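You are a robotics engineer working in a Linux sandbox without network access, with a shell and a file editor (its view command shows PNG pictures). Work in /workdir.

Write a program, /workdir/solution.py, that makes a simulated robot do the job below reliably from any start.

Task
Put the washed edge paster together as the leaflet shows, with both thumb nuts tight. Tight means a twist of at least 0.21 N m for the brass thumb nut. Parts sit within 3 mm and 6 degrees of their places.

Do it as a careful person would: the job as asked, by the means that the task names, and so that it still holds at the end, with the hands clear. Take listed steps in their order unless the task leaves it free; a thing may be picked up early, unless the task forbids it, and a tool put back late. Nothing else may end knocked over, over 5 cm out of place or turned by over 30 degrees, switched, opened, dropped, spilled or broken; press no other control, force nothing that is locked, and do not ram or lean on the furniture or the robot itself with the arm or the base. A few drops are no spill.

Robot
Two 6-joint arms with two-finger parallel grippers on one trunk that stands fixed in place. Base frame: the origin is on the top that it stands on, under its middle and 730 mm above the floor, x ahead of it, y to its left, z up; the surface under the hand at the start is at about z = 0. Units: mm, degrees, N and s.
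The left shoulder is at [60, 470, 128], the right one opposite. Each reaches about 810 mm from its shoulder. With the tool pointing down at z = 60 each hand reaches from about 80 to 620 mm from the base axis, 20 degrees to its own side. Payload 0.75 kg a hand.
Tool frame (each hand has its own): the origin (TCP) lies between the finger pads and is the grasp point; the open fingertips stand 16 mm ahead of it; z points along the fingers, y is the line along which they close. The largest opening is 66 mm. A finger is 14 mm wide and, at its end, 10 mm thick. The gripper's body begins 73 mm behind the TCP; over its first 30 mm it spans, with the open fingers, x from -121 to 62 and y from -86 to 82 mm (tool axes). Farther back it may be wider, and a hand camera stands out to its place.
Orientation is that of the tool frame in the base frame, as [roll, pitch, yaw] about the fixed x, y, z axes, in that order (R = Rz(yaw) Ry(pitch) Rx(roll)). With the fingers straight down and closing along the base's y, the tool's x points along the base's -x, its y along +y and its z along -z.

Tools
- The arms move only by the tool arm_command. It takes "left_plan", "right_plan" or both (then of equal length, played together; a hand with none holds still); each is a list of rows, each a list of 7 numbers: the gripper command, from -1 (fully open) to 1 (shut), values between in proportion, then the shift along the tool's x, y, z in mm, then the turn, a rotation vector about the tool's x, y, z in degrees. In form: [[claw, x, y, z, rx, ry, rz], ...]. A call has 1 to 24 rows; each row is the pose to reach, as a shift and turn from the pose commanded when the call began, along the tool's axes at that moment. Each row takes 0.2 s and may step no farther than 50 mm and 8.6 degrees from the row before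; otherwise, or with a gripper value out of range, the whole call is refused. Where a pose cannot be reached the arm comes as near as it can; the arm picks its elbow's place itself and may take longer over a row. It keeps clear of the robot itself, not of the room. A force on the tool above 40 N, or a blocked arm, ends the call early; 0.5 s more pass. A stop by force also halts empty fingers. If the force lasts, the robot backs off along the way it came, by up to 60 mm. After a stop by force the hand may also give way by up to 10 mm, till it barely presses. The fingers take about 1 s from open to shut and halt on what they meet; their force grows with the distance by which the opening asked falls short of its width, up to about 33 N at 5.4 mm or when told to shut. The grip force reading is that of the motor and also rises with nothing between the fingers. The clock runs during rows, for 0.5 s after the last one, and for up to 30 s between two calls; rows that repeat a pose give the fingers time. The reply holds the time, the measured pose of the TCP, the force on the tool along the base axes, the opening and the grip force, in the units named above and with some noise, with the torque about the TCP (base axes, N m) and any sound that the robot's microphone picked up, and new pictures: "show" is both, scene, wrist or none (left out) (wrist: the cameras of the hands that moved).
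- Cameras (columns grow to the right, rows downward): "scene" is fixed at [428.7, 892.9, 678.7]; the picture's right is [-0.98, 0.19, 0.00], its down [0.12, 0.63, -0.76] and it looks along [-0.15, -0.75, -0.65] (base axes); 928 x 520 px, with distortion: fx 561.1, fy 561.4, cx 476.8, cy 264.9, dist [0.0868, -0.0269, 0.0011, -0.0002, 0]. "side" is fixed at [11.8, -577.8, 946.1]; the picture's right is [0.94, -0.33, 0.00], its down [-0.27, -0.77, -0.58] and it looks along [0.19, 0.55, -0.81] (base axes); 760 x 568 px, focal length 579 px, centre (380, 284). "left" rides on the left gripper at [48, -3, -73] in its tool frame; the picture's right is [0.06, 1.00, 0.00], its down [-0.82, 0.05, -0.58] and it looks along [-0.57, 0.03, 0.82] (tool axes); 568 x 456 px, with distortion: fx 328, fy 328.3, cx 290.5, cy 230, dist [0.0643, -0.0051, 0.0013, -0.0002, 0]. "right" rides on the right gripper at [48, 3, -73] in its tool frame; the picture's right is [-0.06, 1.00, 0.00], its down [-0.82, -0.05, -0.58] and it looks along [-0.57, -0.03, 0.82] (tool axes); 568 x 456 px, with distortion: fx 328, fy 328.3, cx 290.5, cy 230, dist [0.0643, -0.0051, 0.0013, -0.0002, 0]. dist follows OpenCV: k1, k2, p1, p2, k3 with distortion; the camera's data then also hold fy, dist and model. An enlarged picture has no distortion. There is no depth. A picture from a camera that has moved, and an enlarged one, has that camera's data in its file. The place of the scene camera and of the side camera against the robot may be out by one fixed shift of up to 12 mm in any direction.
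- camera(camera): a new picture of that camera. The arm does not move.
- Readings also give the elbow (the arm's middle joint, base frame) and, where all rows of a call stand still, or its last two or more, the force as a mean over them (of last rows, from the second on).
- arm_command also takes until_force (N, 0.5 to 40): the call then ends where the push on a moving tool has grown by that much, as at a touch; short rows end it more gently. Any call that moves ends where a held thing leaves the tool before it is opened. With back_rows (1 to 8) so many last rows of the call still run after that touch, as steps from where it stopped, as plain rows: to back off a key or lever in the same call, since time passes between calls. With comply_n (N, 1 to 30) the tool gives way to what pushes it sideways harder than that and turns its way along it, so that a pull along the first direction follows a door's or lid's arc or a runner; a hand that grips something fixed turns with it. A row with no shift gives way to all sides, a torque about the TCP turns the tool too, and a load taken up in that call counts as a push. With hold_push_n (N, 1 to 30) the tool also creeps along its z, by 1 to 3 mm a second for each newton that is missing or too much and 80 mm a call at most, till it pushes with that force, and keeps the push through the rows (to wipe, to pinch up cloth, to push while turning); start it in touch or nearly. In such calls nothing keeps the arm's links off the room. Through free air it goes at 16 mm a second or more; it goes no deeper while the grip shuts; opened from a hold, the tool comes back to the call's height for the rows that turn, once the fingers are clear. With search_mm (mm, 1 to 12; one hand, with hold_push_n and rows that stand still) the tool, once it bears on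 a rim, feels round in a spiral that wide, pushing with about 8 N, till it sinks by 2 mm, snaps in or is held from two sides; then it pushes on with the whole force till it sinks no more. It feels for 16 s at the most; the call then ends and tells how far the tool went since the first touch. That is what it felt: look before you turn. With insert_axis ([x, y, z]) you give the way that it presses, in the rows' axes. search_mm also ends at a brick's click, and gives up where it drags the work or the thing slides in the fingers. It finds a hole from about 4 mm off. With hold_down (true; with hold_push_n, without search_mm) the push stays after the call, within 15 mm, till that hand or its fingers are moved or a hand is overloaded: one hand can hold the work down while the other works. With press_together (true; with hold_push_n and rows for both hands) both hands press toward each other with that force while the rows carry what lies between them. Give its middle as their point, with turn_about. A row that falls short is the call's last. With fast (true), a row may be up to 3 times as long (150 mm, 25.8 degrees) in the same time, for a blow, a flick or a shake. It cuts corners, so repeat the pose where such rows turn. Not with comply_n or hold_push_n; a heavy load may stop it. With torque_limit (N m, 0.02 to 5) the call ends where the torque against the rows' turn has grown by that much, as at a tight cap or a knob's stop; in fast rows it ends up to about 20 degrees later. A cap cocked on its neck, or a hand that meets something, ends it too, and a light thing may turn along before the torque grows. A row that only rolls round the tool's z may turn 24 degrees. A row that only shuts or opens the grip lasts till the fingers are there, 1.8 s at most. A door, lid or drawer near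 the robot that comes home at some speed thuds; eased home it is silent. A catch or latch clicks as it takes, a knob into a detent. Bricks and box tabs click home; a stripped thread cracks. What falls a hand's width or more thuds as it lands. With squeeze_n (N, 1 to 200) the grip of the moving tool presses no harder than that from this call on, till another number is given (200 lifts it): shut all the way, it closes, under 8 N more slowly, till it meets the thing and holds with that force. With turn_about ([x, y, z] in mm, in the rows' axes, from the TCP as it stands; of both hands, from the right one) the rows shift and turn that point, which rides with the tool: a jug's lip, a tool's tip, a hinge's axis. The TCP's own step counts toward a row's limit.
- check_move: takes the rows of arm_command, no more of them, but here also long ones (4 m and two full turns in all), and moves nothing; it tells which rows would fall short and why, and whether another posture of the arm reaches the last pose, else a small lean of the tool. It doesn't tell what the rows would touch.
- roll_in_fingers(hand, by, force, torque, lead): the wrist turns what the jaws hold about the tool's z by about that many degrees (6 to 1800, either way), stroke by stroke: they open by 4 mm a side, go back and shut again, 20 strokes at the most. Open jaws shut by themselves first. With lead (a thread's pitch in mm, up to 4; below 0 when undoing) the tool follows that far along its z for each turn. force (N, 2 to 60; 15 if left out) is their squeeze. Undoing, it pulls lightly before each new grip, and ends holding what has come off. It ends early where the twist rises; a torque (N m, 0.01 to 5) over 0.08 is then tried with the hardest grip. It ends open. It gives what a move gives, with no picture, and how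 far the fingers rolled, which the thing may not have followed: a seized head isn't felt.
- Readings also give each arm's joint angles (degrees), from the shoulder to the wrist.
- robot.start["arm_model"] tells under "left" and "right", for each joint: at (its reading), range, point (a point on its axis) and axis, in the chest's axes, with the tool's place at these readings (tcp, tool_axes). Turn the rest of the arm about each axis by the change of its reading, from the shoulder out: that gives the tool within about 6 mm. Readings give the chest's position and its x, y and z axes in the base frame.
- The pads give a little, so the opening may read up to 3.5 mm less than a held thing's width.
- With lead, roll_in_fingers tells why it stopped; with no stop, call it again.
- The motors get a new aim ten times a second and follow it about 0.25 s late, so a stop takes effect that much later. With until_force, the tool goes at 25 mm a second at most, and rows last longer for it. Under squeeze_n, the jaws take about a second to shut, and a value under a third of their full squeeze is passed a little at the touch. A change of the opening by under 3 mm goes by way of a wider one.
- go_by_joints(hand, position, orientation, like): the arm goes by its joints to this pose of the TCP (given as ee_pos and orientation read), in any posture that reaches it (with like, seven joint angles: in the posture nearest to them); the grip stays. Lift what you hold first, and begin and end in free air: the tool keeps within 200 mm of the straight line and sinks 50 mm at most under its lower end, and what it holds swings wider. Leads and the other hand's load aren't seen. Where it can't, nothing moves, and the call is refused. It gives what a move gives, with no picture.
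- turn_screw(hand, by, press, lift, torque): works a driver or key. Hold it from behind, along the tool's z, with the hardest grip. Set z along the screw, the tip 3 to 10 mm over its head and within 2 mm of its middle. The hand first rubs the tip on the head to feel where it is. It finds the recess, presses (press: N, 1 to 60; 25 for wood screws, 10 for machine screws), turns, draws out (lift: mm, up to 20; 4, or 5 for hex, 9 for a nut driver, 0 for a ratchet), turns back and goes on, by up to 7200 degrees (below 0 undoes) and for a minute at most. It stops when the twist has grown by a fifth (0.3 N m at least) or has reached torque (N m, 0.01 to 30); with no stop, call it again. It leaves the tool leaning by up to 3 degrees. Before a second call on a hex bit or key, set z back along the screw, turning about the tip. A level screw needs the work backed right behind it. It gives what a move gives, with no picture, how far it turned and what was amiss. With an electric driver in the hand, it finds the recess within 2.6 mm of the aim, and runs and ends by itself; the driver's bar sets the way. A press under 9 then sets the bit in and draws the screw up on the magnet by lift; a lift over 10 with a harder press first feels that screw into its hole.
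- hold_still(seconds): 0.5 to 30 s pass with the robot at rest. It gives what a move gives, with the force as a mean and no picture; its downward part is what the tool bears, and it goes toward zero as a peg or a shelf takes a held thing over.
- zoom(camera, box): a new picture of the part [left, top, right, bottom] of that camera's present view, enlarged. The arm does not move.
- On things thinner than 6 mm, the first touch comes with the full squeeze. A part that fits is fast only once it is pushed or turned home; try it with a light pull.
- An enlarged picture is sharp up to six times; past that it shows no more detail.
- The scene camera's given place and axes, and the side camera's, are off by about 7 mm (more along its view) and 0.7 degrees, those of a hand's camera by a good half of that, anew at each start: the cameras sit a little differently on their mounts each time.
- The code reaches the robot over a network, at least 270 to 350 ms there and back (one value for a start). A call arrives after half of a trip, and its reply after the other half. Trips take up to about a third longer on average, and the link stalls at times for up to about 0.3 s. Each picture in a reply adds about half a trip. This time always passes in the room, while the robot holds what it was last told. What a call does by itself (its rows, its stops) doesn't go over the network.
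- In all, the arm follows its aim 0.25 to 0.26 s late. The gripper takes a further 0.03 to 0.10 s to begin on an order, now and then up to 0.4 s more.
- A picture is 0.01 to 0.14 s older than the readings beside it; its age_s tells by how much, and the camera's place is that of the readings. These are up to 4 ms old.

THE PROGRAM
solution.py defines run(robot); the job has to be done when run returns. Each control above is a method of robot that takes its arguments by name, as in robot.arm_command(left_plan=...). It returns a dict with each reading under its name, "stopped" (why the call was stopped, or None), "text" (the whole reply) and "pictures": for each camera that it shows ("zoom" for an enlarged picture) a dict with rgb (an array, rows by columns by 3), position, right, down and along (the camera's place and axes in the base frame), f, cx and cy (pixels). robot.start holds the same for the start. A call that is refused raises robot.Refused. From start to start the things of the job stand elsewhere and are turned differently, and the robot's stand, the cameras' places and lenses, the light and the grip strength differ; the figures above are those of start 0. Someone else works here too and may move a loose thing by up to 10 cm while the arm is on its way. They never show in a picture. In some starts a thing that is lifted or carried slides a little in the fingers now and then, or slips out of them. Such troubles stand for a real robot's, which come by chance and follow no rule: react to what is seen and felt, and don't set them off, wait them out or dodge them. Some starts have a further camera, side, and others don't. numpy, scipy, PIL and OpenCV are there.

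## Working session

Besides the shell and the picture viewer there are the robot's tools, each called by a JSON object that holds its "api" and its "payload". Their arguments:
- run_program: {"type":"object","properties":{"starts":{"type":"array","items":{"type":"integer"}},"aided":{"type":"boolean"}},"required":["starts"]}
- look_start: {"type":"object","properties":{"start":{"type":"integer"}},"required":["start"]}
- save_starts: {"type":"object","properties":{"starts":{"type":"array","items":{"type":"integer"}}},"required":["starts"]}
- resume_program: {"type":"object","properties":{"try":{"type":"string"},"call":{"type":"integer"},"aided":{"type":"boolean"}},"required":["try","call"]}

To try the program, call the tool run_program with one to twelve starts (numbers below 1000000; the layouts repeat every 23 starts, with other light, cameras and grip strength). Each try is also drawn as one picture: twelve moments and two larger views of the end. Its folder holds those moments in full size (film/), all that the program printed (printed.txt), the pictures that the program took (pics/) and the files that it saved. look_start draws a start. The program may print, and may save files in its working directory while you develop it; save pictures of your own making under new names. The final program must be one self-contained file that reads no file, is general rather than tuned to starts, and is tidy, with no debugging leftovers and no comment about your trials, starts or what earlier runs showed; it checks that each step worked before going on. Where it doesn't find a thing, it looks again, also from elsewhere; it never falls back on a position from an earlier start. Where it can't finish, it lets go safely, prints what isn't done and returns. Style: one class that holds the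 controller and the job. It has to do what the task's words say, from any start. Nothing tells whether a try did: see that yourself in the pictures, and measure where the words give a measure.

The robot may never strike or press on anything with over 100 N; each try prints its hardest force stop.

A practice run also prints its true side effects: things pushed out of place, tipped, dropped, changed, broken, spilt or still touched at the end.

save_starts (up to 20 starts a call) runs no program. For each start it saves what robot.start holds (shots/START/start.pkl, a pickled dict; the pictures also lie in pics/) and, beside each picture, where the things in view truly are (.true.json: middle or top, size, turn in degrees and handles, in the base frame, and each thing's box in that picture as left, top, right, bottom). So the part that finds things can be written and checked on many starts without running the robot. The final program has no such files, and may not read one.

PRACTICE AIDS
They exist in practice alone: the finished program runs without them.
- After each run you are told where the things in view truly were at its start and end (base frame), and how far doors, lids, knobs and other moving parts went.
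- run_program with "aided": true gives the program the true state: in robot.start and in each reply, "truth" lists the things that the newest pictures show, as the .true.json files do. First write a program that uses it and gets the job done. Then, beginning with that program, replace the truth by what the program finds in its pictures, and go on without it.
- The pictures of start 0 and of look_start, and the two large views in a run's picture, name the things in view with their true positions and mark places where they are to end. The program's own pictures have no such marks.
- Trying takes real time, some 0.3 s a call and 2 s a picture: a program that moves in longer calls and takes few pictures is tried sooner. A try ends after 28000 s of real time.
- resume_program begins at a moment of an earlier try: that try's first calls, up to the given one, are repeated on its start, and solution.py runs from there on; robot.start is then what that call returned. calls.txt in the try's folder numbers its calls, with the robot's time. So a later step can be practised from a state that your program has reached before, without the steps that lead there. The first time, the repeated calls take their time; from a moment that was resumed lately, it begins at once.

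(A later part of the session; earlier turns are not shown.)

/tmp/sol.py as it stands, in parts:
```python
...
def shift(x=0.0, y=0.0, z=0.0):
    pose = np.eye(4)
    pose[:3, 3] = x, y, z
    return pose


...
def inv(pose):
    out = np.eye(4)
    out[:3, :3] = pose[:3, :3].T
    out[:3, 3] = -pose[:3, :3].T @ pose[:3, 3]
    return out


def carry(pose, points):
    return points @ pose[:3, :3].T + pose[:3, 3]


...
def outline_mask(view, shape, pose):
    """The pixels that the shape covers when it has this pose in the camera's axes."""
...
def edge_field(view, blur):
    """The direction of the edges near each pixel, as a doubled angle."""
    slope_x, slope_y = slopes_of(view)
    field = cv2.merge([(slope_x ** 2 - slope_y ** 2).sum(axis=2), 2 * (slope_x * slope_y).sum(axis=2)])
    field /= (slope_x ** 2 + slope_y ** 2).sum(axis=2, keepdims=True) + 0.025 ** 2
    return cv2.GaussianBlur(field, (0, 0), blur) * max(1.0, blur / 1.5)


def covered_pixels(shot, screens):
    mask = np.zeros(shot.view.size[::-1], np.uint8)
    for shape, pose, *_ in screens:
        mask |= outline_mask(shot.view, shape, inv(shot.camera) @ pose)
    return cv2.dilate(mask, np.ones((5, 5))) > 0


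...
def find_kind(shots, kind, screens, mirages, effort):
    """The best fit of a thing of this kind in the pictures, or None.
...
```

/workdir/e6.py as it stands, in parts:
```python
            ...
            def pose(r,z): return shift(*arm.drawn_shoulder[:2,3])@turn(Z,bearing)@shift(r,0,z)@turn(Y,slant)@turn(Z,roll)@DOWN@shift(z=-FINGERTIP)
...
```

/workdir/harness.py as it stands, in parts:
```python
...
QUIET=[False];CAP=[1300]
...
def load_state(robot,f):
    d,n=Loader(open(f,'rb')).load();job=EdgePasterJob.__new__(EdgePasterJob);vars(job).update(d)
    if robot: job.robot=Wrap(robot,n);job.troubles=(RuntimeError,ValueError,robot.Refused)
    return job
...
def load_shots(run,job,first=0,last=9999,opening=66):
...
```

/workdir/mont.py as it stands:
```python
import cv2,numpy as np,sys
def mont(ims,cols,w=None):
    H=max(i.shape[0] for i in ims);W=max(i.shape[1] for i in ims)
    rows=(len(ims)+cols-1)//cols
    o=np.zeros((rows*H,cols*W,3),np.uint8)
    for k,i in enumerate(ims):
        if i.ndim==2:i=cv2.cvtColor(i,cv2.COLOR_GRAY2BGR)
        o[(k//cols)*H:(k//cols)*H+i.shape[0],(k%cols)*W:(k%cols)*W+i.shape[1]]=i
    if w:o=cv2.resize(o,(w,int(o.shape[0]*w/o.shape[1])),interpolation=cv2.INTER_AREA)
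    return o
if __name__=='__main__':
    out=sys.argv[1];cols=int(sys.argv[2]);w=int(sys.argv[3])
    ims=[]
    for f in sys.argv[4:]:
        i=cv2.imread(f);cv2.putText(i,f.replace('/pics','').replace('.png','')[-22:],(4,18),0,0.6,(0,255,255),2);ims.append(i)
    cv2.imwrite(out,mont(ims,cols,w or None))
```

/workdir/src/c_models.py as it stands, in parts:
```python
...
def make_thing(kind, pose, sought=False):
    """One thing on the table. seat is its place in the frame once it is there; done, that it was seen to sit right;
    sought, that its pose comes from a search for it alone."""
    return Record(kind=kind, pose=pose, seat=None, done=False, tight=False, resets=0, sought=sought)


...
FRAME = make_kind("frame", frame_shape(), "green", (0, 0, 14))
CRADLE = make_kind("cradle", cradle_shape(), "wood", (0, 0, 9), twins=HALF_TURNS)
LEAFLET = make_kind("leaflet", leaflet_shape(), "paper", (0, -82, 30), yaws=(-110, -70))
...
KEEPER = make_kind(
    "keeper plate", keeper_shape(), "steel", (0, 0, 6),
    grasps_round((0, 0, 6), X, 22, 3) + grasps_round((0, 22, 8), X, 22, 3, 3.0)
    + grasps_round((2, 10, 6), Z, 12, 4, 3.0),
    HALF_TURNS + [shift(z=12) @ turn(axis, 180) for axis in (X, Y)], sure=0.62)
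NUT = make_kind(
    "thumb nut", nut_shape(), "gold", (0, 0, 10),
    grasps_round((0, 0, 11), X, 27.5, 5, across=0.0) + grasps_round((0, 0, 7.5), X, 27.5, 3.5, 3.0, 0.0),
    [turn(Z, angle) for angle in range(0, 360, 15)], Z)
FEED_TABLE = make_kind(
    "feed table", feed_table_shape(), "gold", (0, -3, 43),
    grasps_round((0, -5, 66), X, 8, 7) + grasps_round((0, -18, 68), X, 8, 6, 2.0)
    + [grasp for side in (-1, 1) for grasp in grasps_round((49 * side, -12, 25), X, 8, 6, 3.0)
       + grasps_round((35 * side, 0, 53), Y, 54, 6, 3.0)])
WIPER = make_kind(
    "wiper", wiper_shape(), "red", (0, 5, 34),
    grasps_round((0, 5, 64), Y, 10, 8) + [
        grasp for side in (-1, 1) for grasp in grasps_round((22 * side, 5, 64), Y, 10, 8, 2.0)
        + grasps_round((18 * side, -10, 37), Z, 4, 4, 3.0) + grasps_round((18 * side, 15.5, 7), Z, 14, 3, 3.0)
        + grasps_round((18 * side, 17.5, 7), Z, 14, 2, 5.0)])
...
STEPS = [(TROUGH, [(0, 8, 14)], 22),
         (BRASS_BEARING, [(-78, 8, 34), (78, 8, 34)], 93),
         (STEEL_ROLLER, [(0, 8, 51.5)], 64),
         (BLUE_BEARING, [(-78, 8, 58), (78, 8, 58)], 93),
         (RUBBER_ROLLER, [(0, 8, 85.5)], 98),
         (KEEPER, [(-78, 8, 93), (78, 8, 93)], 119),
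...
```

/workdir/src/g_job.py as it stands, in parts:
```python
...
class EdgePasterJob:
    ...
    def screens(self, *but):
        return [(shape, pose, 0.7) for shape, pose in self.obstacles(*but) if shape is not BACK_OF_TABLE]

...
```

View /workdir/v/a.jpg

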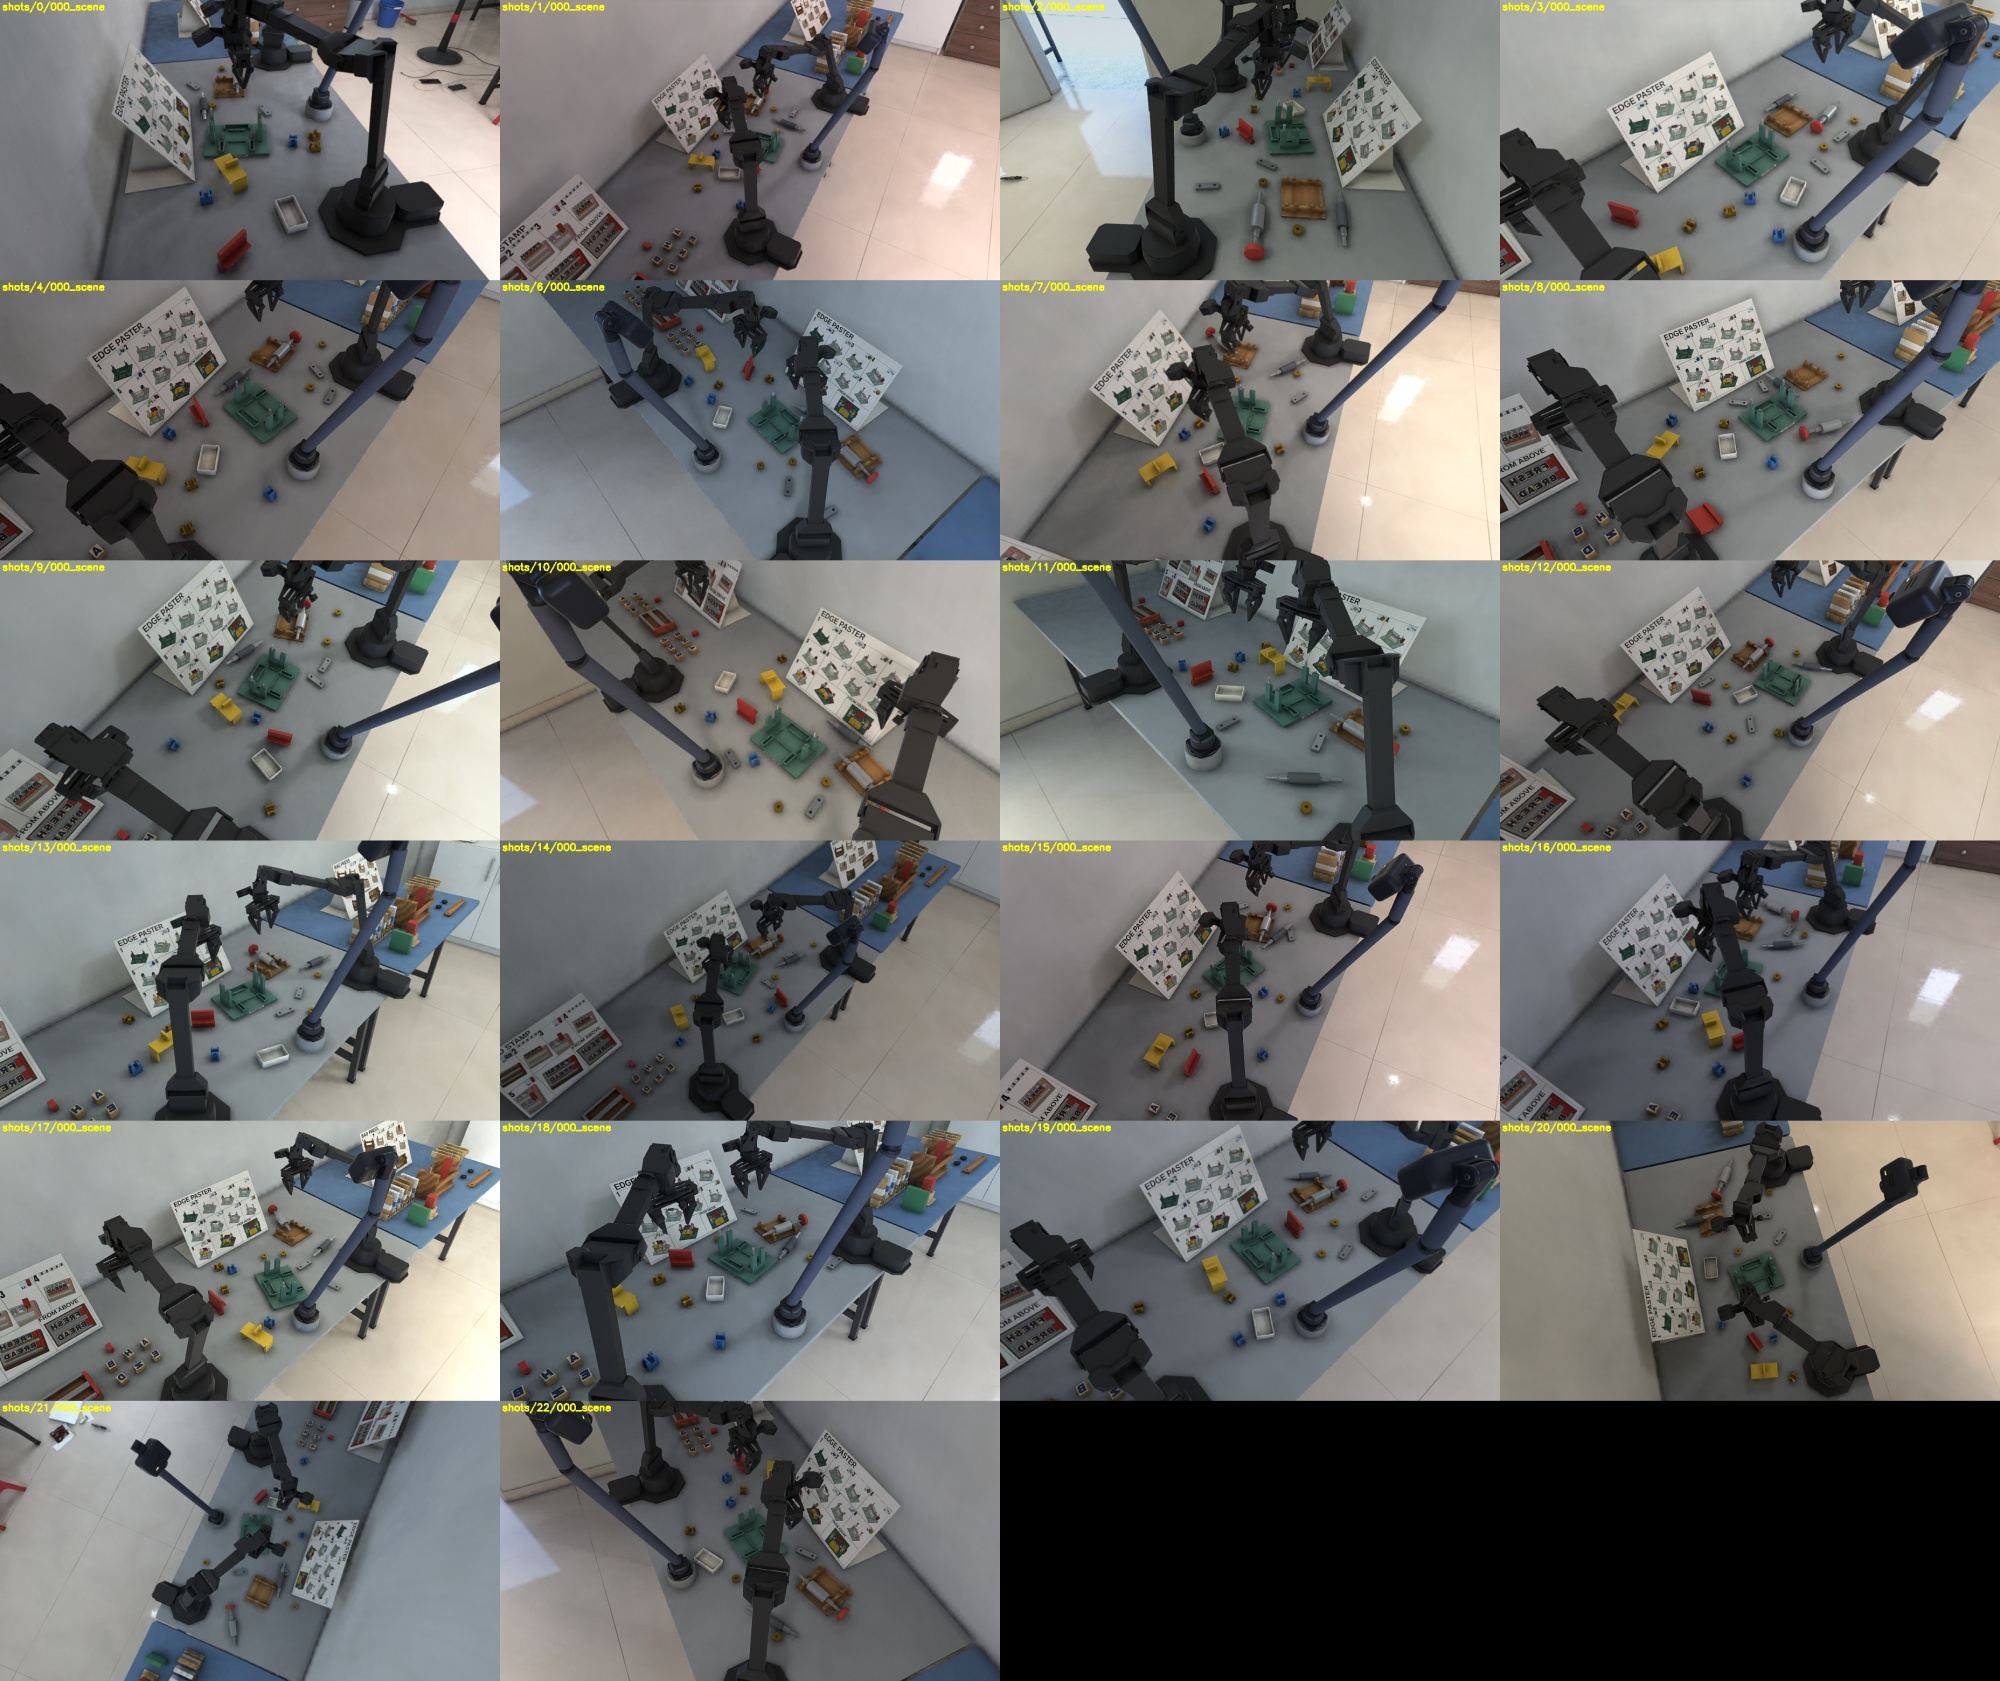

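```bash
cd /workdir; export OMP_NUM_THREADS=1; grep -n camera runs/059_start166/calls.txt | awk '$1+0>558 && $1+0<760 {printf "%s(%s) ",$1,$2}'; echo; cat > t69.py <<'EOF'
exec(open('/workdir/harness.py').read())
QUIET[0]=True
job=load_state(None,'runs/059_start166/f/state0.pkl')
F=job.frame.pose
th=[t for t in job.things if t.kind in(FRAME,CRADLE,LEAFLET,FEED_TABLE,WIPER,NUT)]
for kind,seats,_ in STEPS[:6]:
    for s in seats[:1 if kind is KEEPER else 2]: th.append(make_thing(kind,F@shift(*s)))
job.things=th
shots=load_shots('059_start166',job,512,760)
print([(s.n,s.arm.hand[0],s.camera[:3,3].round().astype(int).tolist()) for s in shots if s.n>558])
EOF
python3 t69.py; cat mc.py | head -60; cat cases.py | head -40
```

```text
564:564(1080.1) 566:566(1083.4) 568:568(1087.6) 570:570(1091.8) 572:572(1096.2) 574:574(1097.8) 577:577(1136.2) 581:581(1143.7) 583:583(1145.2) 588:588(1166.1) 590:590(1167.6) 592:592(1181.8) 600:600(1197.8) 602:602(1199.3) 606:606(1219.0) 608:608(1220.5) 612:612(1240.0) 614:614(1241.5) 616:616(1253.5) 618:618(1255.0) 621:621(1280.6) 628:628(1293.1) 630:630(1294.6) 632:632(1308.2) 634:634(1309.7) 639:639(1351.3) 641:641(1355.3) 643:643(1358.3) 647:647(1370.2) 649:649(1374.3) 651:651(1377.8) 653:653(1412.2) 655:655(1415.3) 657:657(1417.1) 659:659(1418.6) 661:661(1420.1) 663:663(1421.7) 668:668(1435.5) 670:670(1439.3) 672:672(1441.0) 674:674(1442.6) 676:676(1444.2) 678:678(1445.8) 680:680(1479.0) 682:682(1481.1) 685:685(1487.9) 688:688(1496.1) 690:690(1497.9) 692:692(1499.6) 696:696(1509.5) 698:698(1511.9) 700:700(1514.7) 702:702(1519.7) 704:704(1522.4) 706:706(1524.1) 711:711(1563.0) 713:713(1564.4) 718:718(1584.7) 720:720(1586.2) 726:726(1609.3) 728:728(1610.8) 730:730(1621.8) 732:732(1623.3) 736:736(1643.6) 738:738(1647.7) 740:740(1650.6) 744:744(1662.5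) 746:746(1666.7) 748:748(1670.2) 750:750(1704.6) 752:752(1707.7) 754:754(1709.2) 756:756(1710.8) 758:758(1712.3) 
[(564, 'l', [206, 393, 395]), (566, 'l', [370, 468, 395]), (568, 'l', [377, 197, 396]), (570, 'l', [153, 363, 395]), (572, 'l', [434, 255, 397]), (574, 'l', [435, 255, 395]), (577, 'l', [511, 546, 156]), (581, 'l', [352, 484, 293]), (583, 'l', [352, 484, 293]), (588, 'l', [426, 541, 294]), (590, 'l', [426, 539, 293]), (592, 'l', [532, 547, 151]), (600, 'l', [366, 598, 294]), (602, 'l', [367, 600, 293]), (606, 'l', [426, 540, 293]), (608, 'l', [425, 540, 293]), (612, 'l', [397, 571, 294]), (614, 'l', [397, 569, 294]), (616, 'l', [296, 560, 367]), (618, 'l', [296, 560, 367]), (621, 'l', [585, 572, 163]), (628, 'l', [481, 669, 292]), (630, 'l', [482, 669, 292]), (632, 'l', [437, 514, 367]), (634, 'l', [438, 514, 366]), (639, 'r', [157, -156, 318]), (641, 'r', [403, -220, 320]), (643, 'r', [388, -66, 313]), (647, 'r', [180, -142, 278]), (649, 'r', [403, -220, 320]), (651, 'r', [271, 11, 360]), (653, 'r', [371, -348, 396]), (655, 'r', [388, -211, 396]), (657, 'r', [408, -197, 394]), (659, 'r', [408, -196, 395]), (661, 'r', [408, -195, 395]), (663, 'r', [408, -196, 395]), (668, 'l', [270, 361, 426]), (670, 'l', [358, 123, 396]), (672, 'l', [375, 108, 395]), (674, 'l', [376, 107, 395]), (676, 'l', [376, 107, 396]), (678, 'l', [377, 108, 392]), (680, 'l', [349, 269, 333]), (682, 'l', [409, 269, 330]), (685, 'l', [56, 741, 331]), (688, 'l', [509, 220, 332]), (690, 'l', [511, 250, 329]), (692, 'l', [511, 250, 330]), (696, 'r', [160, -447, 330]), (698, 'r', [82, -448, 329]), (700, 'r', [27, -380, 330]), (702, 'r', [429, -184, 331]), (704, 'r', [429, -94, 331]), (706, 'r', [429, -93, 330]), (711, 'l', [367, 540, 294]), (713, 'l', [368, 540, 294]), (718, 'l', [473, 628,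 294]), (720, 'l', [472, 628, 294]), (726, 'l', [410, 625, 294]), (728, 'l', [412, 626, 294]), (730, 'l', [266, 558, 367]), (732, 'l', [266, 558, 367]), (736, 'r', [156, -154, 318]), (738, 'r', [402, -221, 320]), (740, 'r', [387, -65, 311]), (744, 'r', [181, -143, 278]), (746, 'r', [405, -220, 320]), (748, 'r', [270, 12, 359]), (750, 'r', [403, -348, 397]), (752, 'r', [407, -226, 395]), (754, 'r', [408, -226, 395]), (756, 'r', [408, -225, 393]), (758, 'r', [407, -226, 395]), (760, 'r', [408, -227, 396])]
exec(open('/workdir/t13.py').read().split("if __name__")[0])
import io,contextlib
def permits(arm,tool,opening):
    h=hand_shape(opening)
    return all(gap_between(h,raised(tool,z),MAST,np.eye(4))>(13 if z<1 else 3) and gap_between(h,raised(tool,z),PEDESTAL,arm.shoulder)>22 for z in (0,40))
def scene(seed):
    rng=np.random.default_rng(seed);s=int(rng.integers(23))
    st=pickle.load(open(f'shots/{s}/start.pkl','rb'));job=EdgePasterJob(Record(start=st,Refused=KeyError));job.things=truth_things(s);job.permits=permits
    if not job.known(LEAFLET):job.things.append(make_thing(LEAFLET,shift(620,0,0)@turn(Z,-90)))
    if not job.known(FRAME): return None
    job.frame=job.known(FRAME)[0]
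    order=[(k,seats,j,e) for k,seats,e in STEPS for j in range(len(seats))];n=int(rng.integers(len(order)))
    for k,seats,j,e in order[:n]:
        c=[t for t in job.known(k) if not t.seat]
        if c: t=c[0];t.seat=seats[j];t.pose=job.frame.pose@shift(*seats[j])
    kind,seats,j,entry=order[n];c=[t for t in job.known(kind) if not t.seat]
    if not c: return None
    th=c[0];a=th.pose[:3,3]*(1,1,0);b=job.frame.pose[:3,3]
    w=rng.choice([0,0,rng.uniform(0,0.8)]);p=a+(b-a)*w
    rest=kind.rests[int(rng.integers(len(kind.rests)))] if rng.random()<0.5 else kind.rests[0]
    pose=shift(*p)@turn(Z,rng.uniform(0,360))@shift(*-carry(rest,kind.centre)*(1,1,0))@rest
    obs=job.obstacles(th)
    if gap_to(obs,kind.shape,pose)<0.5: return None
    way=turn(Z,rng.uniform(0,360))[:3,0];L=rng.exponential(70);hit=None
    for _ in range(int(min(L,220)/2)):
        q=shift(*2*way)@pose
        if gap_to(obs,kind.shape,q,5)<0.3:
            o=min(obs,key=lambda o:gap_between(kind.shape,q,*o));hit='mast' if o[0] is MAST else 'ped' if o[0] is PEDESTAL else [k.name for k in NAMES.values() if k.shape is o[0]][0];break
        pose=q
    th.pose=pose
    return Record(job=job,th=th,seats=seats[j:j+1],entry=entry,hit=hit,s=s,rest=[i for i,r in enumerate(kind.rests) if r is rest][0])
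def solve(c):
    with contextlib.redirect_stdout(io.StringIO()):
        _,seat,m=c.job.plan_move([c.th],c.seats,c.entry)
        if m: return 'move'
        p=plan_push(c.job.arms,c.th.kind,c.th.pose,c.job.obstacles(c.th),permits)
        return ('drag' if p.press else 'push') if p else 'DEAD'
if __name__=='__main__':
    seeds=eval(sys.argv[1]);only=len(sys.argv)>2
    for seed in seeds:
        c=scene(seed)
        if c is None: continue
        if only and not c.hit: print(seed,'free',flush=True);continue
        t0=time.time();r=solve(c);print(seed,r,c.th.kind.name.replace(' ','_'),'rest',c.rest,'hit',c.hit,'lay',c.s,c.th.pose[:2,3].round(),f'{time.time()-t0:.0f}s',flush=True)
exec(open('/workdir/harness.py').read())
import re
QUIET[0]=True
CASES=[]
for d in sorted(glob.glob('/workdir/runs/038*')):
    for l in open(d+'/log.txt'):
        m=re.match(r"The case '(.*)' (\d+) (\d+)",l)
        if m: CASES.append((os.path.basename(d),KINDS[m.group(1)],int(m.group(2)),int(m.group(3))))
def load_case(k):
    run,kind,a,b=CASES[k];job=load_state(None,f'/workdir/runs/{run}/f/state{b}.pkl')
    return job,kind,load_shots(run,job,a,b)
```

```bash
cd /workdir; export OMP_NUM_THREADS=1; cat >> t69.py <<'EOF'
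scr=job.screens()
def clutter(shots,kind,pose,screens):
    out=[]
    for s in shots:
        b=inv(s.camera);d=np.linalg.norm(s.camera[:3,3]-pose[:3,3])
        m=outline_mask(s.view,kind.shape,b@pose)
        if m.sum()<50 or d>600: continue
        sc=s.view.focal[0]/d
        k=lambda mm:cv2.getStructuringElement(cv2.MORPH_ELLIPSE,(int(2*mm*sc)|1,)*2)
        ring=(cv2.dilate(m,k(35))>0)&~(cv2.dilate(m,k(8))>0)&~covered_pixels(s,[s.fingers]+screens)
        e=np.linalg.norm(edge_field(s.view,1.0),axis=2)>0.4
        if ring.sum()>100: out.append(round(float(e[ring].mean()),2))
    return out
_c=confirm
def confirm(shots,kind,pose,screens,askew=False):
    f=_c(shots,kind,pose,screens,askew)
    if f.quality>0.5: print(f'     q{f.quality:.2f} s{f.support:.2f} o{f.outer_support:.2f} r{f.rim_support:.2f} n{f.count} up{f.pose[2,2]:.1f} askew{askew}',carry(f.pose,kind.centre).round(),clutter(shots,kind,f.pose,screens))
    return f
for a,b in ((512,521),(512,533),(512,546),(512,574),(581,583),(588,590),(600,618)):
    print(a,b)
    find_kind([s for s in shots if a<=s.n<=b],KEEPER,scr,[],2)
EOF
python3 t69.py | tail -n +2
```

```text
512 521
     q0.60 s0.74 o0.78 r0.45 n750 up0.0 askewFalse [ 533. -336.   12.] [0.1, 0.11, 0.15]
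     q0.59 s0.72 o0.76 r0.43 n750 up-0.3 askewTrue [ 533. -333.   13.] [0.12, 0.15, 0.21]
     q0.56 s0.72 o0.75 r0.39 n750 up-0.3 askewTrue [ 533. -333.   13.] [0.12, 0.15, 0.22]
     q0.60 s0.71 o0.75 r0.47 n750 up0.3 askewTrue [ 533. -333.   13.] [0.11, 0.15, 0.22]
  keeper plate: 0.53@[ 535. -330.   12.] 0.35@[ 545. -330.   -1.] 0.26@[ 530. -338.   12.]
512 533
     q0.57 s0.75 o0.80 r0.35 n750 up0.0 askewFalse [ 532. -336.   12.] [0.1, 0.12, 0.15, 0.05, 0.06, 0.12, 0.13, 0.13, 0.14]
     q0.57 s0.62 o0.68 r0.50 n572 up-0.0 askewFalse [401.   1.  11.] [0.04, 0.32, 0.17, 0.17, 0.17]
     q0.55 s0.63 o0.68 r0.43 n592 up0.0 askewFalse [400.  -3.  11.] [0.04, 0.29, 0.16, 0.16, 0.16]
     q0.57 s0.76 o0.81 r0.36 n750 up0.0 askewFalse [ 532. -336.   12.] [0.1, 0.11, 0.15, 0.06, 0.06, 0.12, 0.13, 0.13, 0.14]
     q0.59 s0.50 o0.64 r0.60 n223 up-0.0 askewTrue [ 341. -134.   59.] [0.42]
     q0.71 s0.66 o0.42 r0.88 n267 up-0.3 askewTrue [ 343. -135.   66.] [0.11, 0.34]
     q0.54 s0.49 o0.46 r0.60 n296 up0.2 askewTrue [ 345. -136.   64.] [0.13, 0.32]
     q0.53 s0.47 o0.43 r0.60 n307 up-0.2 askewTrue [ 345. -136.   64.] [0.13, 0.31]
     q0.52 s0.45 o0.44 r0.60 n152 up-0.2 askewTrue [ 342. -137.   68.] [0.12, 0.33]
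     q0.71 s0.65 o0.42 r0.88 n268 up0.3 askewTrue [ 343. -136.   66.] [0.12, 0.33]
     q0.51 s0.56 o0.60 r0.44 n750 up0.3 askewTrue [ 535. -323.   23.] [0.23, 0.21, 0.45, 0.04, 0.14, 0.15, 0.16, 0.15]
  keeper plate: 0.50@[395.   1.  11.] 0.50@[ 535. -331.   12.] 0.49@[ 535. -331.   12.]
512 546
     q0.57 s0.75 o0.80 r0.35 n750 up0.0 askewFalse [ 532. -336.   12.] [0.1, 0.12, 0.15, 0.05, 0.06, 0.12, 0.13, 0.13, 0.14, 0.16, 0.11]
     q0.57 s0.76 o0.81 r0.36 n750 up0.0 askewFalse [ 532. -336.   12.] [0.1, 0.11, 0.15, 0.06, 0.06, 0.12, 0.13, 0.13, 0.14, 0.16, 0.11]
     q0.64 s0.59 o0.36 r0.80 n743 up0.8 askewTrue [-37. -84.  34.] [0.07, 0.13, 0.0]
     q0.60 s0.56 o0.37 r0.74 n742 up-0.8 askewTrue [-40. -82.  32.] [0.07, 0.13, 0.0]
     q0.61 s0.59 o0.36 r0.75 n739 up-0.8 askewTrue [-40. -82.  32.] [0.07, 0.13, 0.0]
     q0.61 s0.57 o0.36 r0.75 n740 up0.8 askewTrue [-39. -82.  32.] [0.07, 0.13, 0.0]
  keeper plate: 0.50@[ 535. -331.   12.] 0.49@[ 535. -331.   12.] 0.38@[-34. -84.  29.]
512 574
     q0.57 s0.76 o0.80 r0.36 n750 up0.0 askewFalse [ 532. -336.   12.] [0.1, 0.12, 0.15, 0.05, 0.06, 0.12, 0.13, 0.13, 0.14, 0.16, 0.11, 0.19, 0.19, 0.19, 0.19, 0.21, 0.21]
     q0.78 s0.76 o0.61 r0.88 n250 up-0.0 askewFalse [560. 565.  11.] [0.52]
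     q0.61 s0.50 o0.50 r0.71 n250 up-0.0 askewFalse [527. 552.  36.] [0.41]
     q0.67 s0.59 o0.47 r0.81 n649 up0.8 askewTrue [-28. -78.  39.] [0.08, 0.14, 0.0]
  keeper plate: 0.71@[559. 571.  11.] 0.50@[-25. -78.  34.] 0.49@[ 535. -331.   12.]
581 583
     q0.73 s0.84 o0.89 r0.60 n500 up-0.0 askewFalse [615. 556.  11.] [0.44, 0.44]
     q0.64 s0.66 o0.70 r0.60 n500 up-0.0 askewFalse [595. 552.  36.] [0.45, 0.45]
     q0.69 s0.76 o0.81 r0.60 n500 up-0.0 askewFalse [667. 554.  11.] [0.54, 0.55]
     q0.55 s0.60 o0.58 r0.50 n500 up-0.0 askewFalse [637. 562.  36.] [0.52, 0.53]
  keeper plate: 0.66@[614. 562.  11.] 0.62@[666. 559.  11.] 0.42@[567. 578.  -0.]
588 590
     q0.73 s0.83 o0.88 r0.60 n500 up0.0 askewFalse [672. 557.  36.] [0.38, 0.38]
     q0.71 s0.80 o0.85 r0.60 n500 up-0.0 askewFalse [601. 552.  11.] [0.3, 0.3]
     q0.68 s0.75 o0.79 r0.60 n500 up0.0 askewFalse [583. 549.  36.] [0.31, 0.31]
     q0.56 s0.69 o0.66 r0.44 n500 up0.0 askewFalse [565. 589.  11.] [0.4, 0.4]
  keeper plate: 0.64@[601. 558.  11.] 0.49@[671. 563.  36.] 0.49@[571. 589.  11.]
600 618
     q0.53 s0.68 o0.84 r0.31 n750 up0.0 askewFalse [619. 564.  36.] [0.45, 0.45, 0.38, 0.37, 0.33, 0.32, 0.46, 0.45]
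     q0.66 s0.70 o0.74 r0.60 n750 up0.0 askewFalse [644. 563.  11.] [0.46, 0.46, 0.38, 0.37, 0.33, 0.33, 0.47, 0.46]
     q0.63 s0.65 o0.69 r0.60 n750 up0.0 askewFalse [601. 564.  11.] [0.33, 0.33, 0.31, 0.31, 0.28, 0.27, 0.39, 0.38]
     q0.64 s0.67 o0.71 r0.60 n750 up0.0 askewFalse [584. 562.  36.] [0.34, 0.34, 0.32, 0.32, 0.29, 0.28, 0.39, 0.38]
     q0.62 s0.64 o0.95 r0.45 n422 up-0.0 askewFalse [325. 608.  36.] [0.07, 0.07]
     q0.57 s0.60 o0.90 r0.39 n426 up-0.0 askewFalse [263. 609.  36.] [0.11, 0.11]
  keeper plate: 0.59@[644. 569.  11.] 0.56@[601. 569.  11.] 0.40@[584. 567.  36.]
```

```bash
cd /workdir; python3 - <<'EOF'
import re,glob,collections,numpy as np
sv=collections.defaultdict(list);se=collections.defaultdict(list)
for f in sorted(glob.glob('runs/05*/log.txt')+glob.glob('runs/04[5-9]*/log.txt')):
    started=False
    for l in open(f):
        if l.startswith('=='): started=True
        m=re.match(r'  ([a-z ]+): (-?\d\.\d\d)@',l)
        if m: (se if started else sv)[m.group(1)].append(float(m.group(2)))
for k in sv: print(k,len(sv[k]),np.percentile(sv[k],[0,3,10,50]).round(2),'| search',sorted(se[k]))
EOF
cat drops.py | head -40; ls -d runs/038*; ls runs/*/f/state0.pkl
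```

```text
leaflet 37 [0.1  0.71 0.92 0.99] | search []
cradle 36 [0.44 0.44 0.52 0.63] | search []
feed table 37 [0.24 0.69 0.79 0.84] | search [0.8, 0.82, 0.88]
wiper 36 [0.77 0.78 0.8  0.85] | search [0.79, 0.81, 0.83, 0.84, 0.86, 0.89, 0.91, 0.93]
steel roller 38 [0.26 0.38 0.5  0.74] | search [0.75]
blue bearing 72 [0.59 0.6  0.66 0.75] | search [0.86]
thumb nut 73 [0.66 0.74 0.77 0.85] | search [0.09, 0.15, 0.21, 0.23, 0.23, 0.23, 0.23, 0.25, 0.25, 0.26, 0.3, 0.32, 0.36, 0.36, 0.36, 0.36, 0.36, 0.36, 0.36, 0.36, 0.36, 0.36, 0.37, 0.38, 0.44, 0.48, 0.49, 0.51, 0.66, 0.66, 0.76, 0.79, 0.79, 0.79, 0.8, 0.83, 0.84, 0.89, 0.9, 0.92, 0.93, 0.95, 0.98]
brass bearing 72 [0.51 0.53 0.57 0.69] | search [0.22, 0.25, 0.26, 0.26, 0.28, 0.3, 0.32, 0.33, 0.33, 0.33, 0.34, 0.35, 0.35, 0.38, 0.41, 0.76, 0.77, 0.78, 0.84]
trough 36 [0.68 0.68 0.72 0.82] | search [0.8, 0.83, 0.91, 0.94, 0.96]
rubber roller 40 [0.45 0.48 0.56 0.72] | search [0.66, 0.71, 0.78]
keeper plate 75 [0.54 0.57 0.78 0.85] | search [0.45, 0.45, 0.48, 0.48, 0.79, 0.8, 0.8, 0.8, 0.82, 0.84, 0.86, 0.86, 0.87, 0.89, 0.92, 0.95, 0.95]
import glob,re,json,sys
for d in sorted(glob.glob('runs/0[2-9]*')):
    try: L=open(d+'/replies.txt').read().split('\n');G=re.sub(r'\[\d+\]','',open(d+'/log.txt').read()).split('\n')
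    except: continue
    if d[5:8]<sys.argv[1]: continue
    for i,l in enumerate(G):
        if 'SAID' in l and 'left the tool' in l:
            n=int(l.split()[1]);kind=[g for g in G[:i] if g.startswith('== call')][-1].split(None,4)[4]
            pos=[x for x in L if x.startswith(f'{n} arm')][0];pos=re.search(r'pos=(\[.*?\])',pos).group(1)
            prev=[g.strip()[:40] for g in G[i-1:i]]
            nxt=[g.strip()[:60] for g in G[i:i+9] if '@' in g][:1]
            mv=[g.strip() for g in G[i:i+12] if 'hand, cost' in g][:1]
            print(d[5:],n,kind,pos,prev,nxt,[m.split(':')[1] for m in mv])
runs/038_start101
runs/038_start107
runs/038_start109
runs/038_start89
runs/038_start90
runs/038_start91
runs/038_start94
runs/038_start99
runs/059_start166/f/state0.pkl
```

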